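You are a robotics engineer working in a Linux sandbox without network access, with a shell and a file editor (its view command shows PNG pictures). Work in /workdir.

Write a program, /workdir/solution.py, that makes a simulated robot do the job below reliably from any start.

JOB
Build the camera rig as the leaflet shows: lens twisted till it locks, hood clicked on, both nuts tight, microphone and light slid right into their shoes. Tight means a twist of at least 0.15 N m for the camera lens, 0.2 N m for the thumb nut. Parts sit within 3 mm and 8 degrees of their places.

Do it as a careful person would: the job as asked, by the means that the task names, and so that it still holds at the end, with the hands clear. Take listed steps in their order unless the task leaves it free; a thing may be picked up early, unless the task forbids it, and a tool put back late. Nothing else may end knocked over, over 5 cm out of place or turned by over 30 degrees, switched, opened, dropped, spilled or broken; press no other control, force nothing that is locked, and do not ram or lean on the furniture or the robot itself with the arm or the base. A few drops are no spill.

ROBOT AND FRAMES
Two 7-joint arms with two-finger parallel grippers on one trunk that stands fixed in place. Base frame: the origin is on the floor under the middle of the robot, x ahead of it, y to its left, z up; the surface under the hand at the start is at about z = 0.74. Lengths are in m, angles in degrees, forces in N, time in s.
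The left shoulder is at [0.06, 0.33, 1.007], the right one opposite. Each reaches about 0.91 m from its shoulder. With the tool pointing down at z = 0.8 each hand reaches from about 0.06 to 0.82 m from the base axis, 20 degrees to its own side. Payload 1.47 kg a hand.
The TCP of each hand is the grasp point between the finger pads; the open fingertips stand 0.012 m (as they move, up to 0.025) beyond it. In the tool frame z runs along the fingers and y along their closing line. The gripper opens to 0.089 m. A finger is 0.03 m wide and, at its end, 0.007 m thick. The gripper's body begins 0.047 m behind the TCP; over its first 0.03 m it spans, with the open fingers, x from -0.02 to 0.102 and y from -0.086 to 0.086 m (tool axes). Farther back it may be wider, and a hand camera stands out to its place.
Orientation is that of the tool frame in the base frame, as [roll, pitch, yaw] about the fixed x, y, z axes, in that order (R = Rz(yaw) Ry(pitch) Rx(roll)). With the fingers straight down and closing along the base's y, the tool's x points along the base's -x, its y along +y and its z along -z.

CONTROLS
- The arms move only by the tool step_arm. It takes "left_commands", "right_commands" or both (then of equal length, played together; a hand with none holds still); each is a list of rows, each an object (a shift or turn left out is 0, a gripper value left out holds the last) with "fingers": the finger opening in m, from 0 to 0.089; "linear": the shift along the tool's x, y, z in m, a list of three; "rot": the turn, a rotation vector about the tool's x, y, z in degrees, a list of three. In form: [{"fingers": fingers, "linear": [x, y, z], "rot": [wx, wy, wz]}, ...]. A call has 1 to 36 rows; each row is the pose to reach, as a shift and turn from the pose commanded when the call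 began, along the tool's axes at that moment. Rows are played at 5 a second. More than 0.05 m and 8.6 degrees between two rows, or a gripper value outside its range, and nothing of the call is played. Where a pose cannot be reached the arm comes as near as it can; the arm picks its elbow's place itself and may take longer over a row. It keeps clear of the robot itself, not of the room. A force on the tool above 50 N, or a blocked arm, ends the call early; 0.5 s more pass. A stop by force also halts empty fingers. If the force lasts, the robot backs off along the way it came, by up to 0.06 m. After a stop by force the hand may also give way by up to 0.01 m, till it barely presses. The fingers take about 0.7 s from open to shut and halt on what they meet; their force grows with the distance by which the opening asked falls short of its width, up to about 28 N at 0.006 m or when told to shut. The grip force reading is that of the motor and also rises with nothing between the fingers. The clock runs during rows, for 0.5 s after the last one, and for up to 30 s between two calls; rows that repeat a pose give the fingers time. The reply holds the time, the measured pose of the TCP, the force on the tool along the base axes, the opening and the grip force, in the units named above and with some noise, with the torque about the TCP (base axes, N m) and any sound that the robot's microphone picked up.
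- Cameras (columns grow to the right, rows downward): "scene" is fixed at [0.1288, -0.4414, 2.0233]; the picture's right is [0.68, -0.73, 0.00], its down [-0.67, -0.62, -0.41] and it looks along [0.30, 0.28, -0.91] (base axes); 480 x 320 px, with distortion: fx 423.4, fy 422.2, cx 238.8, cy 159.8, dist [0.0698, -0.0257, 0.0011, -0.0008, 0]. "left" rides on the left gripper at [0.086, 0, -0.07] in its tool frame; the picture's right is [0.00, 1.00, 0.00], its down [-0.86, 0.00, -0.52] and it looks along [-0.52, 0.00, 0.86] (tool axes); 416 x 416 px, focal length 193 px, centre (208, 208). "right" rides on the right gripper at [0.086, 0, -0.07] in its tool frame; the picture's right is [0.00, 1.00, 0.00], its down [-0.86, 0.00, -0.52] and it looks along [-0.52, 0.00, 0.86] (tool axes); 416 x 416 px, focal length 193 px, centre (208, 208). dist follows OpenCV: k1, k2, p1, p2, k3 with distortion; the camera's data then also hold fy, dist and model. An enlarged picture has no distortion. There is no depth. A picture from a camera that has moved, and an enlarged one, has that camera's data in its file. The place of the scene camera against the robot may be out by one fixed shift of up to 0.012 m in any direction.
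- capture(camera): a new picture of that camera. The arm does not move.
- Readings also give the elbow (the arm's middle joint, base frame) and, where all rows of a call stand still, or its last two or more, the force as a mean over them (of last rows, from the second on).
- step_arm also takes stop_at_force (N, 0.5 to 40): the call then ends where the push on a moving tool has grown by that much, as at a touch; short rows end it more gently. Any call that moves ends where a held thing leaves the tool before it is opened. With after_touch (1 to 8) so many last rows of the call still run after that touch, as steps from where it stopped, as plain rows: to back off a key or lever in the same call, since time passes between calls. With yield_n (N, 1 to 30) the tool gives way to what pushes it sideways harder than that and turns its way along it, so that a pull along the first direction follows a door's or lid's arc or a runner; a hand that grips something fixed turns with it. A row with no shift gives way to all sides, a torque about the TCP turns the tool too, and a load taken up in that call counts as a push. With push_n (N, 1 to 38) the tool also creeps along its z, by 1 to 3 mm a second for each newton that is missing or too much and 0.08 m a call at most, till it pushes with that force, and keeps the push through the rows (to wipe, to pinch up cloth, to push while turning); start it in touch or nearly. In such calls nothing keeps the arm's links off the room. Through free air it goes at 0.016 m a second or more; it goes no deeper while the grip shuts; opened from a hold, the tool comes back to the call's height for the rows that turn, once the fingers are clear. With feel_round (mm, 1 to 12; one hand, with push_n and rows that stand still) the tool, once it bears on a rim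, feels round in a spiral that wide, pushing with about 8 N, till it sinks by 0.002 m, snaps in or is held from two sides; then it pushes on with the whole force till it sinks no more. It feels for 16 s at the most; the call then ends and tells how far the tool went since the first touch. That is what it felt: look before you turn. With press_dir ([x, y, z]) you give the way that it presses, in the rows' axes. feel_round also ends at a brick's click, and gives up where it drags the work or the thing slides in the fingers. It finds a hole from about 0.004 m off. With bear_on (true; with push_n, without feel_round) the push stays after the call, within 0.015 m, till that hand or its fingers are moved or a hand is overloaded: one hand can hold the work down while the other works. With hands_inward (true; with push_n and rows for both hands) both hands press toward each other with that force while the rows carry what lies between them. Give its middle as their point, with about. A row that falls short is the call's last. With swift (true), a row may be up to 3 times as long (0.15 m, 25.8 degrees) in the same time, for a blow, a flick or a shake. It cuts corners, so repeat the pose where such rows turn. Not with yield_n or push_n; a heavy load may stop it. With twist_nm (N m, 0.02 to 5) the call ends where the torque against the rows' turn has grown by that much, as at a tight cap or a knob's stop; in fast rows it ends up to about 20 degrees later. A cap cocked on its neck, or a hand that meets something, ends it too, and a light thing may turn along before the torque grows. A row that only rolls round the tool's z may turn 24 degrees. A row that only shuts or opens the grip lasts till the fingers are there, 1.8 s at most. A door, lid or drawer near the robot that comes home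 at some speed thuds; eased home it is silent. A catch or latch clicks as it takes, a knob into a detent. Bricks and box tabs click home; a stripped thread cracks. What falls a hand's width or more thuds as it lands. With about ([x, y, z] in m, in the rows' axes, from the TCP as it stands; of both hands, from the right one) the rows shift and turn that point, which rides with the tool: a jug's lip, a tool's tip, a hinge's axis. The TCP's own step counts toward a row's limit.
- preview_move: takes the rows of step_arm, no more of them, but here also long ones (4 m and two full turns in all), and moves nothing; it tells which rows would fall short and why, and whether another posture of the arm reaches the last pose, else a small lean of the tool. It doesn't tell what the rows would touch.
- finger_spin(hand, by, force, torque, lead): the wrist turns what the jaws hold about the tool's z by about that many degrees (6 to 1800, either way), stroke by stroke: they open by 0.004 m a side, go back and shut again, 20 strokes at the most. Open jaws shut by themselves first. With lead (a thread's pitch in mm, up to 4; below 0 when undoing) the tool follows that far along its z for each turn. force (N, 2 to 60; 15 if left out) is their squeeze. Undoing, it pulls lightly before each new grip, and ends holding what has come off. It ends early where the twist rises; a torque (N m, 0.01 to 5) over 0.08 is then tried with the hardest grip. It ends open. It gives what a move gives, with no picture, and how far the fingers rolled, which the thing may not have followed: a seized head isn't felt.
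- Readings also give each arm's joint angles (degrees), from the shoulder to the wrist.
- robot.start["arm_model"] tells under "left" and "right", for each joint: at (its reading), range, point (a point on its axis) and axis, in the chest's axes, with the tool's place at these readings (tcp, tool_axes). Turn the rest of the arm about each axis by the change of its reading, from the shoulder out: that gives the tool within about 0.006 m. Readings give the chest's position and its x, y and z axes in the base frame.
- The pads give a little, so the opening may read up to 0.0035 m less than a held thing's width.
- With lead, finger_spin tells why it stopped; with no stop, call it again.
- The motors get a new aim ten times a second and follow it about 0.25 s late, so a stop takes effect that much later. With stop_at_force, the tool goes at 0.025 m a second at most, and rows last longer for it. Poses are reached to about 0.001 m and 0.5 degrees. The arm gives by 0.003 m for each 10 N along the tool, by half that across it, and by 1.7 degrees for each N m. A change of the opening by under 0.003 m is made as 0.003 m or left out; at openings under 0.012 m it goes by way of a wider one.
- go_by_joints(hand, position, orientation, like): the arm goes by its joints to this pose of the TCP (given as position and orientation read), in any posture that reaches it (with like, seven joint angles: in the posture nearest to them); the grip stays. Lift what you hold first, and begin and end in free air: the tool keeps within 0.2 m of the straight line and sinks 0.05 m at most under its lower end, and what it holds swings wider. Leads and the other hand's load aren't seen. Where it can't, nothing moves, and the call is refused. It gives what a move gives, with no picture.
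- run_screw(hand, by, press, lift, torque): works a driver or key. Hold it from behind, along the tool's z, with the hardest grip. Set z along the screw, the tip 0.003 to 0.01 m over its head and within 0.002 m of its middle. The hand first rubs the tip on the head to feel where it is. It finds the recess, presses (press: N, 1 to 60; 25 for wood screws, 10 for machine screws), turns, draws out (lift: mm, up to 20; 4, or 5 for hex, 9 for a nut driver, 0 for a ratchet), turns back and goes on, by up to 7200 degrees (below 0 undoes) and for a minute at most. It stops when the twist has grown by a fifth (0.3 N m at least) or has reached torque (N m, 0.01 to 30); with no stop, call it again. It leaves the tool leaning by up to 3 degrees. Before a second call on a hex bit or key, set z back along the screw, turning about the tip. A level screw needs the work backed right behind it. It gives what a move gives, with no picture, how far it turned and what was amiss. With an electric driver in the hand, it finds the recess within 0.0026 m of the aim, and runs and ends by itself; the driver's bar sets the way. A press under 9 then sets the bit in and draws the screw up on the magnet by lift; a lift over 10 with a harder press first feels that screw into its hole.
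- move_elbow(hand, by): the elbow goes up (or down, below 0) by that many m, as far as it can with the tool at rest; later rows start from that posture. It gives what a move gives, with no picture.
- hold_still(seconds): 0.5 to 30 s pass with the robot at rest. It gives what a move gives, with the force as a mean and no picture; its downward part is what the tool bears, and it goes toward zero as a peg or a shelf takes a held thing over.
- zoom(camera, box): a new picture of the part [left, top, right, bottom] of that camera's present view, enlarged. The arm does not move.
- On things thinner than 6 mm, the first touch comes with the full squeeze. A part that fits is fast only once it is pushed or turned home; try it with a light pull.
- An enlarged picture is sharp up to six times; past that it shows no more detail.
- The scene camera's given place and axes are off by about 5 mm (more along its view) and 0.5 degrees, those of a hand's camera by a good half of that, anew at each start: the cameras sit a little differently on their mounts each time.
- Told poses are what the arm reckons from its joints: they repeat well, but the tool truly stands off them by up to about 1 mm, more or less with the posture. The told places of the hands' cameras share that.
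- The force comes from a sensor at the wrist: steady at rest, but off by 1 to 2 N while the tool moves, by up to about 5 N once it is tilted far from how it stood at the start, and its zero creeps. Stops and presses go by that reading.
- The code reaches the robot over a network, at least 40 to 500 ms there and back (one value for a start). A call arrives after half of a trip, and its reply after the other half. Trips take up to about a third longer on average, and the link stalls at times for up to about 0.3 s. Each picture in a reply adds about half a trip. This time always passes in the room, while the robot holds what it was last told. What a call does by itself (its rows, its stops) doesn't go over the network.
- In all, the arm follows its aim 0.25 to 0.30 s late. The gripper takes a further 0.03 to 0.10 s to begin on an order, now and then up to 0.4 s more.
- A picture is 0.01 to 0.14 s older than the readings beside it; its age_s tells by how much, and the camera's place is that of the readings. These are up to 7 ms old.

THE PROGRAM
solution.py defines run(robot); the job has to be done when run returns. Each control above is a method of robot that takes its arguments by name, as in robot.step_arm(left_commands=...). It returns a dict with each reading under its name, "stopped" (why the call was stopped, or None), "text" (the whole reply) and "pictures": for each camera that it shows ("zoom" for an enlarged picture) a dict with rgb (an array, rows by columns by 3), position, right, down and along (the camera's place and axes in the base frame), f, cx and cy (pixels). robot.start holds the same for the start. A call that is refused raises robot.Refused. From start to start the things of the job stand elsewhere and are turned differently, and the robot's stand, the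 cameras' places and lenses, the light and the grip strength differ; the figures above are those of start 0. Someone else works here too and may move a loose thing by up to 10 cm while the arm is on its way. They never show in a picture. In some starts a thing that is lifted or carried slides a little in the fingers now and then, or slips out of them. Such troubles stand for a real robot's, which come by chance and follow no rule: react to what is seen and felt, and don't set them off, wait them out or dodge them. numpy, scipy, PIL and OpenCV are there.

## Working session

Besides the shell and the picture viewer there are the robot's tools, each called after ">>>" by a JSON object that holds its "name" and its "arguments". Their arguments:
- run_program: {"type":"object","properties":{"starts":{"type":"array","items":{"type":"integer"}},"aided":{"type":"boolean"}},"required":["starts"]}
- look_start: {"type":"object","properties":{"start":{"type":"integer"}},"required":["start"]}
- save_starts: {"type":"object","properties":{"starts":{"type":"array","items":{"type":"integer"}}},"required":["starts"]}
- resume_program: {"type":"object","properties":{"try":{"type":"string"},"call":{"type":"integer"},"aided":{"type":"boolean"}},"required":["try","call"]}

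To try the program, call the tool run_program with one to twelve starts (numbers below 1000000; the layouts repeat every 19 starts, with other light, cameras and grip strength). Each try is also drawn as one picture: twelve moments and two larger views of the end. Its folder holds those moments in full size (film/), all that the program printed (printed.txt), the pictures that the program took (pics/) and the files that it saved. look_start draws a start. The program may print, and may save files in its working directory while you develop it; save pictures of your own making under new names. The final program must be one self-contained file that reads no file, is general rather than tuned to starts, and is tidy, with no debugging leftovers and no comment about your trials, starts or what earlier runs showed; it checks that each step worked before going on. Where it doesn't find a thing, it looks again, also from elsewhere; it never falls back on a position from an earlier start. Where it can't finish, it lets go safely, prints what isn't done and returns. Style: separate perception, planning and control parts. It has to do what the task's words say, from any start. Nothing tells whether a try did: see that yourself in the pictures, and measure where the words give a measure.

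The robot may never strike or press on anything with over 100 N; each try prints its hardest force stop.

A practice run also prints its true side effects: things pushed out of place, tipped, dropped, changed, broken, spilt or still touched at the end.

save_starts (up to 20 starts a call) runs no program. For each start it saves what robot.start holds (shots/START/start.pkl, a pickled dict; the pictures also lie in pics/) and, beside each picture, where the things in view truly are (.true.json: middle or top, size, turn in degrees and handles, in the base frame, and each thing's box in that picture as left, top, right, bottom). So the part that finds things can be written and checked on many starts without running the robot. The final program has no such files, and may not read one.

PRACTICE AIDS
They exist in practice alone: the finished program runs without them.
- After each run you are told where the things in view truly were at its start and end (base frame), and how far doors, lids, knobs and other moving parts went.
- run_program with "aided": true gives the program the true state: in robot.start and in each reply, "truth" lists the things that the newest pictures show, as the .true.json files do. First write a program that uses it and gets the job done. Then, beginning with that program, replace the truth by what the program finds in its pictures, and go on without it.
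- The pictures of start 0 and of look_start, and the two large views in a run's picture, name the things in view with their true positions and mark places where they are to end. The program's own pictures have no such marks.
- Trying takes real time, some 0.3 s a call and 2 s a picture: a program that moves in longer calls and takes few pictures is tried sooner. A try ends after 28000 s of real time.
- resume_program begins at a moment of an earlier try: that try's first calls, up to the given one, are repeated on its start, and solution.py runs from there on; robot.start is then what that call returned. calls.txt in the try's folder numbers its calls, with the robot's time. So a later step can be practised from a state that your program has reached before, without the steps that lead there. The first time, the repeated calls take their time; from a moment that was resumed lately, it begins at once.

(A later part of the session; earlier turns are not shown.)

>>> {"name": "run_program", "arguments": {"starts": [2,3,5,6,9,11,12,14,16,18], "aided": true}}

```text
start 2: the program ran to its end; ended at 64 s after 47 calls; force stops 0; side effects: none; picture: runs/020_start2/film.png
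truly, at the start (base frame, m): rig base middle [0.6, -0.029, 0.793], turned 88.0 degrees; video camera middle [0.417, 0.074, 0.765], turned -174.0 degrees; battery pack middle [0.477, -0.161, 0.765], turned 2.0 degrees; top bar middle [0.747, -0.1, 0.762], turned -91.0 degrees; wooden grip middle [0.35, 0.155, 0.777], turned 114.0 degrees; wooden grip middle [0.459, 0.164, 0.777], turned 64.0 degrees; shotgun microphone middle [0.373, 0.242, 0.758], turned 6.0 degrees; video light middle [0.5, -0.214, 0.77], turned 17.0 degrees; amber filter middle [0.577, -0.246, 0.774], turned -98.0 degrees; camera lens middle [0.398, -0.024, 0.764], turned 0.0 degrees; lens hood middle [0.377, -0.228, 0.751], turned 44.0 degrees; thumb nut middle [0.543, 0.177, 0.747], turned -97.0 degrees; thumb nut middle [0.6, 0.153, 0.747], turned -100.0 degrees; large sail middle [0.455, -0.358, 0.784], turned -90.0 degrees; large sail middle [0.455, -0.413, 0.784], turned -90.0 degrees; filter block middle [0.576, -0.246, 0.749], turned -98.0 degrees
truly, at the end (base frame, m): rig base middle [0.6, -0.029, 0.793], turned 88.0 degrees; video camera middle [0.417, 0.074, 0.765], turned -174.0 degrees; battery pack middle [0.477, -0.161, 0.765], turned 2.0 degrees; top bar middle [0.747, -0.1, 0.762], turned -91.0 degrees; wooden grip middle [0.35, 0.155, 0.777], turned 114.0 degrees; wooden grip middle [0.459, 0.164, 0.777], turned 64.0 degrees; shotgun microphone middle [0.373, 0.242, 0.758], turned 6.0 degrees; video light middle [0.5, -0.214, 0.77], turned 17.0 degrees; amber filter middle [0.577, -0.246, 0.774], turned -98.0 degrees; camera lens middle [0.398, -0.024, 0.764], turned 0.0 degrees; lens hood middle [0.377, -0.228, 0.751], turned 44.0 degrees; thumb nut middle [0.543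, 0.177, 0.747], turned -97.0 degrees; thumb nut middle [0.6, 0.153, 0.747], turned -100.0 degrees; large sail middle [0.455, -0.413, 0.784], turned -90.0 degrees; large sail middle [0.455, -0.358, 0.784], turned -90.0 degrees; large sail middle [0.455, -0.468, 0.784], turned -90.0 degrees

start 3: the program ran to its end; ended at 63 s after 47 calls; force stops 0; side effects: none; picture: runs/020_start3/film.png
truly, at the start (base frame, m): rig base middle [0.633, -0.102, 0.793], turned -89.0 degrees; video camera middle [0.433, -0.026, 0.765], turned -86.0 degrees; battery pack middle [0.358, -0.105, 0.765], turned 98.0 degrees; top bar middle [0.746, -0.085, 0.762], turned -92.0 degrees; wooden grip middle [0.52, -0.055, 0.777], turned -128.0 degrees; wooden grip middle [0.518, -0.166, 0.777], turned -87.0 degrees; shotgun microphone middle [0.42, 0.099, 0.758], turned -31.0 degrees; video light middle [0.533, -0.321, 0.77], turned -65.0 degrees; amber filter middle [0.667, -0.344, 0.774], turned -114.0 degrees; camera lens middle [0.439, -0.146, 0.764], turned -6.0 degrees; lens hood middle [0.418, -0.27, 0.751], turned 27.0 degrees; thumb nut middle [0.56, 0.088, 0.747], turned -96.0 degrees; thumb nut middle [0.505, 0.146, 0.747], turned 156.0 degrees; large sail middle [0.455, -0.458, 0.784], turned -90.0 degrees; filter block middle [0.666, -0.344, 0.749], turned -114.0 degrees; large sail middle [0.455, -0.513, 0.784], turned -90.0 degrees
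truly, at the end (base frame, m): rig base middle [0.633, -0.102, 0.793], turned -89.0 degrees; video camera middle [0.433, -0.026, 0.765], turned -86.0 degrees; battery pack middle [0.358, -0.105, 0.765], turned 98.0 degrees; top bar middle [0.746, -0.085, 0.762], turned -92.0 degrees; wooden grip middle [0.52, -0.055, 0.777], turned -128.0 degrees; wooden grip middle [0.518, -0.166, 0.777], turned -87.0 degrees; shotgun microphone middle [0.42, 0.099, 0.758], turned -31.0 degrees; video light middle [0.533, -0.321, 0.77], turned -65.0 degrees; amber filter middle [0.667, -0.344, 0.774], turned -114.0 degrees; camera lens middle [0.439, -0.146, 0.764], turned -6.0 degrees; lens hood middle [0.418, -0.27, 0.751], turned 27.0 degrees; thumb nut middle [0.56, 0.088, 0.747], turned -96.0 degrees; thumb nut middle [0.505, 0.146, 0.747], turned 156.0 degrees; large sail middle [0.455, -0.458, 0.784], turned -90.0 degrees; large sail middle [0.455, -0.513, 0.784], turned -90.0 degrees; large sail middle [0.455, -0.568, 0.784], turned -90.0 degrees

start 5: the program ran to its end; ended at 90 s after 47 calls; force stops 0; side effects: none; picture: runs/020_start5/film.png
truly, at the start (base frame, m): rig base middle [0.714, -0.074, 0.793], turned -87.0 degrees; video camera middle [0.522, -0.031, 0.765], turned -98.0 degrees; battery pack middle [0.834, -0.331, 0.765], turned -103.0 degrees; top bar middle [0.835, -0.111, 0.762], turned -93.0 degrees; wooden grip middle [0.612, -0.132, 0.777], turned 6.0 degrees; wooden grip middle [0.619, -0.016, 0.777], turned 92.0 degrees; shotgun microphone middle [0.503, 0.097, 0.758], turned -43.0 degrees; video light middle [0.591, -0.33, 0.77], turned 14.0 degrees; amber filter middle [0.704, -0.304, 0.774], turned -111.0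 degrees; camera lens middle [0.546, -0.141, 0.764], turned -92.0 degrees; lens hood middle [0.521, -0.255, 0.751], turned 164.0 degrees; thumb nut middle [0.585, 0.076, 0.747], turned 48.0 degrees; thumb nut middle [0.58, 0.186, 0.747], turned 171.0 degrees; large sail middle [0.555, -0.459, 0.784], turned -90.0 degrees; large sail middle [0.555, -0.514, 0.784], turned -90.0 degrees; filter block middle [0.703, -0.303, 0.749], turned -111.0 degrees
truly, at the end (base frame, m): rig base middle [0.714, -0.074, 0.793], turned -87.0 degrees; video camera middle [0.522, -0.031, 0.765], turned -98.0 degrees; battery pack middle [0.834, -0.331, 0.765], turned -103.0 degrees; top bar middle [0.835, -0.111, 0.762], turned -93.0 degrees; wooden grip middle [0.612, -0.132, 0.777], turned 6.0 degrees; wooden grip middle [0.619, -0.016, 0.777], turned 92.0 degrees; shotgun microphone middle [0.503, 0.097, 0.758], turned -43.0 degrees; video light middle [0.591, -0.33, 0.77], turned 14.0 degrees; amber filter middle [0.704, -0.304, 0.774], turned -111.0 degrees; camera lens middle [0.546, -0.141, 0.764], turned -92.0 degrees; lens hood middle [0.521, -0.255, 0.751], turned 164.0 degrees; thumb nut middle [0.585, 0.076, 0.747], turned 48.0 degrees; thumb nut middle [0.58, 0.186, 0.747], turned 171.0 degrees; large sail middle [0.555, -0.459, 0.784], turned -90.0 degrees; large sail middle [0.555, -0.514, 0.784], turned -90.0 degrees; large sail middle [0.555, -0.569, 0.784], turned -90.0 degrees

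start 6: the program ran to its end; ended at 83 s after 47 calls; force stops 0; side effects: none; picture: runs/020_start6/film.png
truly, at the start (base frame, m): rig base middle [0.681, -0.04, 0.793], turned -92.0 degrees; video camera middle [0.512, 0.035, 0.765], turned 153.0 degrees; battery pack middle [0.412, -0.228, 0.765], turned -108.0 degrees; top bar middle [0.795, -0.034, 0.762], turned -95.0 degrees; wooden grip middle [0.584, -0.059, 0.777], turned 115.0 degrees; wooden grip middle [0.778, 0.134, 0.777], turned -165.0 degrees; shotgun microphone middle [0.432, 0.177, 0.758], turned -78.0 degrees; video light middle [0.585, -0.301, 0.77], turned -65.0 degrees; amber filter middle [0.696, -0.315, 0.774], turned -102.0 degrees; camera lens middle [0.49, -0.084, 0.764], turned -87.0 degrees; lens hood middle [0.562, -0.17, 0.751], turned -38.0 degrees; thumb nut middle [0.679, 0.182, 0.747], turned -78.0 degrees; thumb nut middle [0.544, 0.15, 0.747], turned 52.0 degrees; large sail middle [0.505, -0.409, 0.784], turned -90.0 degrees
truly, at the end (base frame, m): rig base middle [0.681, -0.04, 0.793], turned -92.0 degrees; video camera middle [0.512, 0.035, 0.765], turned 153.0 degrees; battery pack middle [0.412, -0.228, 0.765], turned -108.0 degrees; top bar middle [0.795, -0.034, 0.762], turned -95.0 degrees; wooden grip middle [0.584, -0.059, 0.777], turned 115.0 degrees; wooden grip middle [0.778, 0.134, 0.777], turned -165.0 degrees; shotgun microphone middle [0.432, 0.177, 0.758], turned -78.0 degrees; video light middle [0.585, -0.301, 0.77], turned -65.0 degrees; amber filter middle [0.696, -0.315, 0.774], turned -102.0 degrees; camera lens middle [0.49, -0.084, 0.764], turned -87.0 degrees; lens hood middle [0.562, -0.17, 0.751], turned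 -38.0 degrees; thumb nut middle [0.679, 0.182, 0.747], turned -78.0 degrees; thumb nut middle [0.544, 0.15, 0.747], turned 52.0 degrees; large sail middle [0.505, -0.409, 0.784], turned -90.0 degrees; large sail middle [0.505, -0.464, 0.784], turned -90.0 degrees; large sail middle [0.505, -0.519, 0.784], turned -90.0 degrees

start 9: the program ran to its end; ended at 69 s after 45 calls; force stops 0; side effects: none; picture: runs/020_start9/film.png
truly, at the start (base frame, m): rig base middle [0.618, -0.232, 0.793], turned 88.0 degrees; video camera middle [0.449, -0.096, 0.765], turned -11.0 degrees; battery pack middle [0.4, -0.431, 0.765], turned 20.0 degrees; top bar middle [0.731, -0.151, 0.762], turned -90.0 degrees; wooden grip middle [0.662, -0.042, 0.777], turned -57.0 degrees; wooden grip middle [0.422, -0.018, 0.777], turned 97.0 degrees; shotgun microphone middle [0.36, 0.028, 0.758], turned -158.0 degrees; video light middle [0.552, -0.407, 0.77], turned 165.0 degrees; amber filter middle [0.634, -0.474, 0.774], turned -81.0 degrees; camera lens middle [0.452, -0.267, 0.764], turned 10.0 degrees; lens hood middle [0.372, -0.316, 0.751], turned 10.0 degrees; thumb nut middle [0.559, -0.012, 0.747], turned -56.0 degrees; thumb nut middle [0.482, 0.054, 0.747], turned 65.0 degrees; large sail middle [0.455, -0.559, 0.784], turned -90.0 degrees; large sail middle [0.455, -0.614, 0.784], turned -90.0 degrees; long mast middle [0.62, -0.565, 0.813], turned -90.0 degrees
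truly, at the end (base frame, m): rig base middle [0.618, -0.232, 0.793], turned 88.0 degrees; video camera middle [0.449, -0.096, 0.765], turned -11.0 degrees; battery pack middle [0.4, -0.431, 0.765], turned 20.0 degrees; top bar middle [0.731, -0.151, 0.762], turned -90.0 degrees; wooden grip middle [0.662, -0.042, 0.777], turned -57.0 degrees; wooden grip middle [0.422, -0.018, 0.777], turned 97.0 degrees; shotgun microphone middle [0.36, 0.028, 0.758], turned -158.0 degrees; video light middle [0.552, -0.407, 0.77], turned 165.0 degrees; amber filter middle [0.634, -0.474, 0.774], turned -81.0 degrees; camera lens middle [0.452, -0.267, 0.764], turned 10.0 degrees; lens hood middle [0.372, -0.316, 0.751], turned 10.0 degrees; thumb nut middle [0.559, -0.012, 0.747], turned -56.0 degrees; thumb nut middle [0.482, 0.054, 0.747], turned 65.0 degrees; large sail middle [0.455, -0.559, 0.784], turned -90.0 degrees; large sail middle [0.455, -0.614, 0.784], turned -90.0 degrees; large sail middle [0.455, -0.669, 0.784], turned -90.0 degrees
no ik left [ 0.6184 -0.2324  0.9593]

start 11: the program ran to its end; ended at 69 s after 45 calls; force stops 0; side effects: none; picture: runs/020_start11/film.png
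truly, at the start (base frame, m): rig base middle [0.678, -0.219, 0.793], turned -91.0 degrees; video camera middle [0.477, -0.108, 0.765], turned -77.0 degrees; battery pack middle [0.778, -0.425, 0.765], turned -21.0 degrees; top bar middle [0.785, -0.213, 0.762], turned -95.0 degrees; wooden grip middle [0.572, -0.131, 0.777], turned -20.0 degrees; wooden grip middle [0.55, -0.23, 0.777], turned 12.0 degrees; shotgun microphone middle [0.455, 0.014, 0.758], turned 138.0 degrees; video light middle [0.48, -0.419, 0.77], turned -148.0 degrees; amber filter middle [0.688, -0.458, 0.774], turned -126.0 degrees; camera lens middle [0.449, -0.231, 0.764], turned 115.0 degrees; lens hood middle [0.492, -0.334, 0.751], turned 168.0 degrees; thumb nut middle [0.69, 0.017, 0.747], turned -115.0 degrees; thumb nut middle [0.627, 0.012, 0.747], turned 86.0 degrees; large sail middle [0.505, -0.558, 0.784], turned -90.0 degrees; large sail middle [0.505, -0.613, 0.784], turned -90.0 degrees; filter block middle [0.688, -0.458, 0.749], turned -126.0 degrees
truly, at the end (base frame, m): rig base middle [0.678, -0.219, 0.793], turned -91.0 degrees; video camera middle [0.477, -0.108, 0.765], turned -77.0 degrees; battery pack middle [0.778, -0.425, 0.765], turned -21.0 degrees; top bar middle [0.785, -0.213, 0.762], turned -95.0 degrees; wooden grip middle [0.572, -0.131, 0.777], turned -20.0 degrees; wooden grip middle [0.55, -0.23, 0.777], turned 12.0 degrees; shotgun microphone middle [0.455, 0.014, 0.758], turned 138.0 degrees; video light middle [0.48, -0.419, 0.77], turned -148.0 degrees; amber filter middle [0.688, -0.458, 0.774], turned -126.0 degrees; camera lens middle [0.449, -0.231, 0.764], turned 115.0 degrees; lens hood middle [0.492, -0.334, 0.751], turned 168.0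 degrees; thumb nut middle [0.69, 0.017, 0.747], turned -115.0 degrees; thumb nut middle [0.627, 0.012, 0.747], turned 86.0 degrees; large sail middle [0.505, -0.558, 0.784], turned -90.0 degrees; large sail middle [0.505, -0.613, 0.784], turned -90.0 degrees; large sail middle [0.505, -0.668, 0.784], turned -90.0 degrees
no ik left [ 0.6785 -0.2194  0.9593]

start 12: the program ran to its end; ended at 66 s after 47 calls; force stops 0; side effects: none; picture: runs/020_start12/film.png
truly, at the start (base frame, m): rig base middle [0.576, -0.008, 0.793], turned -81.0 degrees; video camera middle [0.434, 0.069, 0.765], turned -86.0 degrees; battery pack middle [0.446, -0.282, 0.765], turned -175.0 degrees; top bar middle [0.723, 0.122, 0.762], turned -88.0 degrees; wooden grip middle [0.362, 0.134, 0.777], turned 81.0 degrees; wooden grip middle [0.552, 0.209, 0.777], turned 87.0 degrees; shotgun microphone middle [0.411, 0.248, 0.758], turned 97.0 degrees; video light middle [0.495, -0.207, 0.77], turned -52.0 degrees; amber filter middle [0.578, -0.21, 0.774], turned -66.0 degrees; camera lens middle [0.426, -0.047, 0.764], turned -110.0 degrees; lens hood middle [0.37, -0.176, 0.751], turned -75.0 degrees; thumb nut middle [0.606, 0.208, 0.747], turned 113.0 degrees; thumb nut middle [0.59, 0.257, 0.747], turned 93.0 degrees; filter block middle [0.577, -0.21, 0.749], turned -66.0 degrees; large sail middle [0.455, -0.358, 0.784], turned -90.0 degrees; long mast middle [0.62, -0.365, 0.813], turned -90.0 degrees
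truly, at the end (base frame, m): rig base middle [0.576, -0.008, 0.793], turned -81.0 degrees; video camera middle [0.434, 0.069, 0.765], turned -86.0 degrees; battery pack middle [0.446, -0.282, 0.765], turned -175.0 degrees; top bar middle [0.723, 0.122, 0.762], turned -88.0 degrees; wooden grip middle [0.362, 0.134, 0.777], turned 81.0 degrees; wooden grip middle [0.552, 0.209, 0.777], turned 87.0 degrees; shotgun microphone middle [0.411, 0.248, 0.758], turned 97.0 degrees; video light middle [0.495, -0.207, 0.77], turned -52.0 degrees; amber filter middle [0.578, -0.21, 0.774], turned -66.0 degrees; camera lens middle [0.426, -0.047, 0.764], turned -110.0 degrees; lens hood middle [0.37, -0.176, 0.751], turned -75.0 degrees; thumb nut middle [0.606, 0.208, 0.747], turned 113.0 degrees; thumb nut middle [0.59, 0.257, 0.747], turned 93.0 degrees; large sail middle [0.455, -0.413, 0.784], turned -90.0 degrees; large sail middle [0.455, -0.358, 0.784], turned -90.0 degrees; large sail middle [0.455, -0.468, 0.784], turned -90.0 degrees

start 14: the program ran to its end; ended at 65 s after 47 calls; force stops 0; side effects: none; picture: runs/020_start14/film.png
truly, at the start (base frame, m): rig base middle [0.618, -0.102, 0.793], turned -93.0 degrees; video camera middle [0.415, -0.021, 0.765], turned -145.0 degrees; battery pack middle [0.398, -0.295, 0.765], turned 38.0 degrees; top bar middle [0.737, -0.137, 0.762], turned -98.0 degrees; wooden grip middle [0.467, 0.082, 0.777], turned 89.0 degrees; wooden grip middle [0.713, 0.103, 0.777], turned 124.0 degrees; shotgun microphone middle [0.368, 0.101, 0.758], turned 8.0 degrees; video light middle [0.476, -0.309, 0.77], turned 61.0 degrees; amber filter middle [0.727, -0.331, 0.774], turned -115.0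 degrees; camera lens middle [0.364, -0.138, 0.764], turned -96.0 degrees; lens hood middle [0.498, -0.134, 0.751], turned -86.0 degrees; thumb nut middle [0.591, 0.068, 0.747], turned 123.0 degrees; thumb nut middle [0.468, 0.157, 0.747], turned -123.0 degrees; large sail middle [0.455, -0.458, 0.784], turned -90.0 degrees; large sail middle [0.455, -0.513, 0.784], turned -90.0 degrees; long mast middle [0.62, -0.465, 0.813], turned -90.0 degrees
truly, at the end (base frame, m): rig base middle [0.618, -0.102, 0.793], turned -93.0 degrees; video camera middle [0.415, -0.021, 0.765], turned -145.0 degrees; battery pack middle [0.398, -0.295, 0.765], turned 38.0 degrees; top bar middle [0.737, -0.137, 0.762], turned -98.0 degrees; wooden grip middle [0.467, 0.082, 0.777], turned 89.0 degrees; wooden grip middle [0.713, 0.103, 0.777], turned 124.0 degrees; shotgun microphone middle [0.368, 0.101, 0.758], turned 8.0 degrees; video light middle [0.476, -0.309, 0.77], turned 61.0 degrees; amber filter middle [0.727, -0.331, 0.774], turned -115.0 degrees; camera lens middle [0.364, -0.138, 0.764], turned -96.0 degrees; lens hood middle [0.498, -0.134, 0.751], turned -86.0 degrees; thumb nut middle [0.591, 0.068, 0.747], turned 123.0 degrees; thumb nut middle [0.468, 0.157, 0.747], turned -123.0 degrees; large sail middle [0.455, -0.458, 0.784], turned -90.0 degrees; large sail middle [0.455, -0.513, 0.784], turned -90.0 degrees; large sail middle [0.455, -0.568, 0.784], turned -90.0 degrees

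start 16: the program ran to its end; ended at 64 s after 47 calls; force stops 0; side effects: none; picture: runs/020_start16/film.png
truly, at the start (base frame, m): rig base middle [0.608, -0.199, 0.793], turned 83.0 degrees; video camera middle [0.423, -0.11, 0.765], turned -90.0 degrees; battery pack middle [0.426, -0.419, 0.765], turned 104.0 degrees; top bar middle [0.73, -0.177, 0.762], turned -91.0 degrees; wooden grip middle [0.742, -0.012, 0.777], turned -70.0 degrees; wooden grip middle [0.601, -0.023, 0.777], turned 144.0 degrees; shotgun microphone middle [0.387, 0.036, 0.758], turned -29.0 degrees; video light middle [0.508, -0.43, 0.77], turned -48.0 degrees; amber filter middle [0.733, -0.371, 0.774], turned -97.0 degrees; camera lens middle [0.39, -0.215, 0.764], turned -73.0 degrees; lens hood middle [0.421, -0.317, 0.751], turned -78.0 degrees; thumb nut middle [0.473, -0.205, 0.747], turned -163.0 degrees; thumb nut middle [0.527, -0.001, 0.747], turned 43.0 degrees; large sail middle [0.455, -0.558, 0.784], turned -90.0 degrees; large sail middle [0.455, -0.613, 0.784], turned -90.0 degrees; long mast middle [0.62, -0.565, 0.813], turned -90.0 degrees
truly, at the end (base frame, m): rig base middle [0.608, -0.199, 0.793], turned 83.0 degrees; video camera middle [0.423, -0.11, 0.765], turned -90.0 degrees; battery pack middle [0.426, -0.419, 0.765], turned 104.0 degrees; top bar middle [0.73, -0.177, 0.762], turned -91.0 degrees; wooden grip middle [0.742, -0.012, 0.777], turned -70.0 degrees; wooden grip middle [0.601, -0.023, 0.777], turned 144.0 degrees; shotgun microphone middle [0.387, 0.036, 0.758], turned -29.0 degrees; video light middle [0.508, -0.43, 0.77], turned -48.0 degrees; amber filter middle [0.733, -0.371, 0.774], turned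 -97.0 degrees; camera lens middle [0.39, -0.215, 0.764], turned -73.0 degrees; lens hood middle [0.421, -0.317, 0.751], turned -78.0 degrees; thumb nut middle [0.473, -0.205, 0.747], turned -163.0 degrees; thumb nut middle [0.527, -0.001, 0.747], turned 43.0 degrees; large sail middle [0.455, -0.558, 0.784], turned -90.0 degrees; large sail middle [0.455, -0.613, 0.784], turned -90.0 degrees; large sail middle [0.455, -0.668, 0.784], turned -90.0 degrees

start 18: the program ran to its end; ended at 81 s after 47 calls; force stops 0; side effects: none; picture: runs/020_start18/film.png
truly, at the start (base frame, m): rig base middle [0.679, -0.043, 0.793], turned -84.0 degrees; video camera middle [0.532, 0.03, 0.765], turned -104.0 degrees; battery pack middle [0.472, -0.259, 0.765], turned 46.0 degrees; top bar middle [0.793, 0.033, 0.762], turned -90.0 degrees; wooden grip middle [0.657, -0.215, 0.777], turned -153.0 degrees; wooden grip middle [0.763, 0.197, 0.777], turned 77.0 degrees; shotgun microphone middle [0.468, 0.165, 0.758], turned 56.0 degrees; video light middle [0.551, -0.308, 0.77], turned 63.0 degrees; amber filter middle [0.77, -0.243, 0.774], turned -76.0 degrees; camera lens middle [0.433, 0.047, 0.764], turned 153.0 degrees; lens hood middle [0.539, -0.114, 0.751], turned -69.0 degrees; thumb nut middle [0.693, 0.191, 0.747], turned 80.0 degrees; thumb nut middle [0.574, 0.14, 0.747], turned 71.0 degrees; large sail middle [0.505, -0.409, 0.784], turned -90.0 degrees
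truly, at the end (base frame, m): rig base middle [0.679, -0.043, 0.793], turned -84.0 degrees; video camera middle [0.532, 0.03, 0.765], turned -104.0 degrees; battery pack middle [0.472, -0.259, 0.765], turned 46.0 degrees; top bar middle [0.793, 0.033, 0.762], turned -90.0 degrees; wooden grip middle [0.657, -0.215, 0.777], turned -153.0 degrees; wooden grip middle [0.763, 0.197, 0.777], turned 77.0 degrees; shotgun microphone middle [0.468, 0.165, 0.758], turned 56.0 degrees; video light middle [0.551, -0.308, 0.77], turned 63.0 degrees; amber filter middle [0.77, -0.243, 0.774], turned -76.0 degrees; camera lens middle [0.433, 0.047, 0.764], turned 153.0 degrees; lens hood middle [0.539, -0.114, 0.751], turned -69.0 degrees; thumb nut middle [0.693, 0.191, 0.747], turned 80.0 degrees; thumb nut middle [0.574, 0.14, 0.747], turned 71.0 degrees; large sail middle [0.505, -0.409, 0.784], turned -90.0 degrees; large sail middle [0.505, -0.464, 0.784], turned -90.0 degrees; large sail middle [0.505, -0.519, 0.784], turned -90.0 degrees
```

```bash
cd /workdir && ls -la . src dev && cat build.py && cat src/00_head.py src/10_shape.py
```

```text
.:
total 120
drwxr-xr-x  8 agent agent  4096 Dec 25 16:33 .
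drwxr-xr-x 22 root  root   4096 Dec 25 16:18 ..
-rw-r--r--  1 agent agent   350 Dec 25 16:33 build.py
drwxr-xr-x  2 agent agent  4096 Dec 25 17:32 dev
-rw-r--r--  1 agent agent 35166 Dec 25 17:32 lib.py
-rw-r--r--  1 agent agent   685 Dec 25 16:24 mont.py
drwxr-xr-x  2 agent agent  4096 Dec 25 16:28 pics
drwxr-xr-x 30 agent agent  4096 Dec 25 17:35 runs
drwxr-xr-x 21 agent agent  4096 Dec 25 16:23 shots
-rw-r--r--  1 agent agent 43012 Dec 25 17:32 solution.py
drwxr-xr-x  2 agent agent  4096 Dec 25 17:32 src
drwxr-xr-x  3 agent agent  4096 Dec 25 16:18 start0

dev:
total 116
drwxr-xr-x 2 agent agent  4096 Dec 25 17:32 .
drwxr-xr-x 8 agent agent  4096 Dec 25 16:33 ..
-rw-r--r-- 1 agent agent  7337 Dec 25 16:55 dims.py
-rw-r--r-- 1 agent agent   640 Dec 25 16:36 e1.py
-rw-r--r-- 1 agent agent  2900 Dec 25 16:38 e2.py
-rw-r--r-- 1 agent agent  1794 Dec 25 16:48 e3.py
-rw-r--r-- 1 agent agent  2313 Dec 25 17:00 e4.py
-rw-r--r-- 1 agent agent   817 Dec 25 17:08 e5.py
-rw-r--r-- 1 agent agent  1098 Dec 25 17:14 e6.py
-rw-r--r-- 1 agent agent  1210 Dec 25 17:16 e7.py
-rw-r--r-- 1 agent agent   830 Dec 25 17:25 e8.py
-rw-r--r-- 1 agent agent  1201 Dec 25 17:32 e9.py
-rw-r--r-- 1 agent agent   196 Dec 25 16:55 eye0.pkl
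-rw-r--r-- 1 agent agent  1551 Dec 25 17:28 lay.py
-rw-r--r-- 1 agent agent 18972 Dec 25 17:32 lib_old.py
-rw-r--r-- 1 agent agent   922 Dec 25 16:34 show.py
-rw-r--r-- 1 agent agent  1544 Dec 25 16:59 start0.py
-rw-r--r-- 1 agent agent  2258 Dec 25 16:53 tools.py
-rw-r--r-- 1 agent agent   220 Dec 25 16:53 x.pkl
-rw-r--r-- 1 agent agent  1997 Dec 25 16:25 x0.py
-rw-r--r-- 1 agent agent  4162 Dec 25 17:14 x1.py
-rw-r--r-- 1 agent agent   935 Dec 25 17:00 x2.py
-rw-r--r-- 1 agent agent  1095 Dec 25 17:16 x3.py

src:
total 56
drwxr-xr-x 2 agent agent 4096 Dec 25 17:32 .
drwxr-xr-x 8 agent agent 4096 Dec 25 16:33 ..
-rw-r--r-- 1 agent agent 2795 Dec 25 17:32 00_head.py
-rw-r--r-- 1 agent agent 7262 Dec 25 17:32 10_shape.py
-rw-r--r-- 1 agent agent 9564 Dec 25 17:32 15_things.py
-rw-r--r-- 1 agent agent 5400 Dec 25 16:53 30_vision.py
-rw-r--r-- 1 agent agent 4651 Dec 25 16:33 40_kin.py
-rw-r--r-- 1 agent agent 5494 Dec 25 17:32 60_arms.py
import sys,glob
def build(extra=None,out='solution.py',upto='99'):
    s=''.join(open(f).read() for f in sorted(glob.glob('/workdir/src/*.py')) if f.split('/')[-1][:2]<=upto)
    for e in extra or []: s+='\n'+open(e).read()
    open('/workdir/'+out,'w').write(s.rstrip()+'\n')
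if __name__=='__main__':
    build(sys.argv[1:])
    build(out='lib.py')
"""Builds the camera rig of the leaflet, step by step, with two arms and their hand cameras.

Parts of this file: geometry, models of the things, perception, planning, control, the job.
Lengths are in metres, angles in degrees, poses are 4 x 4 matrices.
"""
import itertools

import cv2
import numpy as np
from scipy import ndimage
from scipy.spatial import ConvexHull, cKDTree
from scipy.spatial.transform import Rotation

MM = 0.001
TABLE_Z = 0.74
HANDS = ("left", "right")
EX, EY, EZ = np.eye(3)


class Trouble(Exception):
    """A step did not work as planned."""


# ======================================================================================
# Geometry
# ======================================================================================

def unit(v):
    v = np.asarray(v, float)
    return v / np.maximum(np.linalg.norm(v, axis=-1, keepdims=True), 1e-12)


def pose(rotation=None, position=None):
    t = np.eye(4)
    if rotation is not None:
        t[:3, :3] = rotation
    if position is not None:
        t[:3, 3] = position
    return t


def shift(x=0.0, y=0.0, z=0.0):
    return pose(position=(x, y, z))


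def turn(axis, degrees):
    return pose(cv2.Rodrigues(unit(axis) * np.radians(degrees))[0])


def turn_about(point, axis, degrees):
    return shift(*point) @ turn(axis, degrees) @ shift(*-np.asarray(point))


def inverse(t):
    return pose(t[:3, :3].T, -t[:3, :3].T @ t[:3, 3])


def apply(t, points):
    return np.asarray(points) @ t[:3, :3].T + t[:3, 3]


def rotation_vector(t):
    return Rotation.from_matrix(t[:3, :3]).as_rotvec(degrees=True)


def small_motion(v):
    """The pose for a shift v[:3] and a rotation vector v[3:] in radians."""
    return pose(cv2.Rodrigues(np.array(v[3:6], float))[0], v[:3])


def difference(a, b):
    """Distance and angle between two poses."""
    return np.linalg.norm(a[:3, 3] - b[:3, 3]), np.linalg.norm(rotation_vector(inverse(a) @ b))


def blend(a, b, s):
    step = Rotation.from_rotvec(s * rotation_vector(inverse(a) @ b), degrees=True).as_matrix()
    return pose(a[:3, :3] @ step, (1 - s) * a[:3, 3] + s * b[:3, 3])


def flat_pose(x, y, yaw, z=TABLE_Z):
    return shift(x, y, z) @ turn(EZ, yaw)


def yaw_of(t):
    return np.degrees(np.arctan2(t[1, 0], t[0, 0]))


def wrap(angle, period=360.0):
    return (angle + period / 2) % period - period / 2


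def frame(y_axis, z_axis, position=(0, 0, 0)):
    z = unit(z_axis)
    x = unit(np.cross(y_axis, z))
    return pose(np.column_stack([x, np.cross(z, x), z]), position)


def raised(t, height):
    return shift(z=height) @ t


def other(hand):
    return "left" if hand == "right" else "right"



def moved(t, vector):
    return shift(*vector) @ t


def angle_between(a, b):
    return np.degrees(np.arccos(np.clip(unit(a) @ unit(b), -1, 1)))

# ======================================================================================
# Models of the things
# ======================================================================================

class Shape:
    """A thing as convex solids (which hide and collide) and edges (which are seen); built in mm."""

    SPACING = 1.5

    def __init__(self):
        self.solids, self.paints, self.colour = [], [], "dark"
        self.edges = np.zeros((0, 10))
        self.flanks = np.zeros((0, 8))
        self._planes = None

    def paint(self, colour):
        """Sets the colour of the solids that are added from here on."""
        self.colour = colour
        return self

    def solid(self, corners, at=np.eye(4)):
        self.solids.append(apply(at, np.asarray(corners, float) * MM))
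        self.paints.append(self.colour)
        return self

    def _edge(self, points, tangents, outward, rounding, at):
        ones = np.ones((len(points), 1))
        rows = np.hstack([apply(at, points * MM), ones * tangents @ at[:3, :3].T,
                          ones * outward @ at[:3, :3].T, ones * rounding * MM])
        self.edges = np.vstack([self.edges, rows])

    def line(self, a, b, outward=(0, 0, 0), rounding=0.0, at=np.eye(4)):
        a, b = np.array(a, float), np.array(b, float)
        length = np.linalg.norm(b - a)
        n = max(1, int(round(length / (self.SPACING * (1 + length / 150)))) - 1)
        s = (np.arange(n)[:, None] + 1) / (n + 1)
        self._edge(a + s * (b - a), unit(b - a), unit(outward), rounding, at)
        return self

    def circle(self, radius, z, at=np.eye(4)):
        a = np.linspace(0, 2 * np.pi, max(20, int(2 * np.pi * radius / self.SPACING)), endpoint=False)
        c, s = np.cos(a), np.sin(a)
        self._edge(np.column_stack([radius * c, radius * s, z + 0 * a]), np.column_stack([-s, c, 0 * a]),
                   np.zeros(3), 0.0, at)
        return self

    def box(self, xs, ys, zs, rounding=0.0, seen=True, at=np.eye(4)):
        low, high = np.sort([xs, ys, zs], 1).T
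        middle, half = (low + high) / 2, (high - low) / 2 - rounding
        signs = np.array(list(itertools.product((-1, 1), repeat=3)))
        self.solid([middle + s * (half + rounding * e) for s in signs for e in np.eye(3)], at)
        for s, e in itertools.product(signs, np.eye(3)):
            if seen and s @ e < 0:
                self.line(middle + s * half, middle + (s + 2 * e) * half, s + e, rounding, at)
        return self

    def prism(self, polygon, z0, z1, at=np.eye(4)):
        self.solid([(*p, z) for p in polygon for z in (z0, z1)], at)
        for a, b in zip(polygon, polygon[1:] + polygon[:1]):
            self.line((*a, z0), (*b, z0), at=at).line((*a, z1), (*b, z1), at=at).line((*a, z0), (*a, z1), at=at)
        return self

    def turned(self, profile, bore=0.0, at=np.eye(4)):
        """A convex body of revolution about z from (radius, z) pairs, with a bore if it is a ring."""
        a = np.linspace(0, 2 * np.pi, 25)
        rays = np.column_stack([np.cos(a), np.sin(a)])
        if bore:
            section = profile + [(bore + 0.3, profile[0][1]), (bore + 0.3, profile[-1][1])]
            for k in range(0, 24, 2):
                self.solid([(*(r * e), z) for r, z in section for e in rays[k:k + 3]], at)
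        else:
            self.solid([(*(r * e), z) for r, z in profile for e in rays[1:]], at)
        for (r0, z0), (r1, z1) in zip(profile, profile[1:]):
            n = max(1, int(round((z1 - z0) / self.SPACING)))
            rows = [[*apply(at, (0, 0, (z0 + s * (z1 - z0)) * MM)), *at[:3, 2], (r0 + s * (r1 - r0)) * MM,
                     (r0 - r1) / (z1 - z0)] for s in (np.arange(n) + 0.5) / n]
            self.flanks = np.vstack([self.flanks, rows])
        return self

    def cylinder(self, radius, z0, z1, bore=0.0, at=np.eye(4)):
        self.turned([(radius, z0), (radius, z1)], bore, at)
        for r, z in itertools.product([radius, bore] if bore else [radius], (z0, z1)):
            self.circle(r, z, at)
        return self

    def planes(self):
        """The faces of all solids as rows (normal, offset), and where each solid's rows begin."""
        if self._planes is None:
            faces = [np.unique(ConvexHull(s).equations.round(6), axis=0) for s in self.solids]
            self._planes = np.vstack(faces), np.cumsum([0] + [len(f) for f in faces[:-1]])
        return self._planes

    def cloud(self, spacing=4 * MM):
        """Points all over the solids' faces."""
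        points = []
        for solid in self.solids:
            for a, b, c in solid[ConvexHull(solid).simplices]:
                n = int(max(np.linalg.norm(b - a), np.linalg.norm(c - a)) / spacing) + 1
                u, v = np.nonzero(np.add.outer(np.arange(n + 1), np.arange(n + 1)) <= n)
                points.append(a + np.outer(u / n, b - a) + np.outer(v / n, c - a))
        points = np.vstack(points)
        points = points[np.argsort(-np.linalg.norm(points - points.mean(0), axis=1))]
        return points[np.unique(np.round(points / spacing), axis=0, return_index=True)[1]]

    def hides(self, points, eye, grown):
        """Which points lie behind the solids, grown by that much, as seen from the eye."""
        planes, first = self.planes()
        height = points @ planes[:, :3].T + planes[:, 3] - grown
        climb = (eye - points) @ planes[:, :3].T
        meet = -height / np.where(np.abs(climb) < 1e-12, 1e-12, climb)
        enter = np.maximum.reduceat(np.where(climb <= -1e-12, meet, 0), first, axis=1)
        leave = np.minimum.reduceat(np.where(climb > -1e-12, meet, 1), first, axis=1)
        return (np.maximum(enter, 0) < np.minimum(leave, 1)).any(1)

    def contours(self, eye):
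        """All points that may make an edge from the eye, the directions across them, and which do."""
        p, outward, rounding = self.edges[:, :3], self.edges[:, 6:9], self.edges[:, 9:]
        across = np.cross(self.edges[:, 3:6], unit(p - eye))
        oblique = np.linalg.norm(across, axis=1) > 0.25
        across = unit(across)
        side = np.sum(across * outward, 1, keepdims=True)
        on_contour = np.abs(side) > 0.72
        points, normals = [p + rounding * np.where(on_contour, across * np.sign(side), outward)], [across]
        valid = [oblique & (on_contour | (rounding < 0.7 * MM))[:, 0]]
        centre, axis, radius, slope = np.split(self.flanks, [3, 6, 7], axis=1)
        height = np.sum((eye - centre) * axis, 1, keepdims=True)
        radial = eye - centre - height * axis
        c = (radius - slope * height) / np.maximum(np.linalg.norm(radial, axis=1, keepdims=True), 1e-9)
        for way in (-1, 1):
            e = c * unit(radial) + way * np.sqrt(np.maximum(1 - c * c, 0)) * np.cross(axis, unit(radial))
            points.append(centre + radius * e)
            normals.append(unit(e + slope * axis))
            valid.append(np.abs(c[:, 0]) < 0.9)
        return np.vstack(points), np.vstack(normals), np.concatenate(valid)

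    def outline(self, eye):
        """The edge points that show from the eye, each with the direction across its edge."""
        points, normals, keep = self.contours(eye)
        keep[keep] = ~self.hides(points[keep], eye, -0.25 * MM)
        return points[keep], normals[keep]
```

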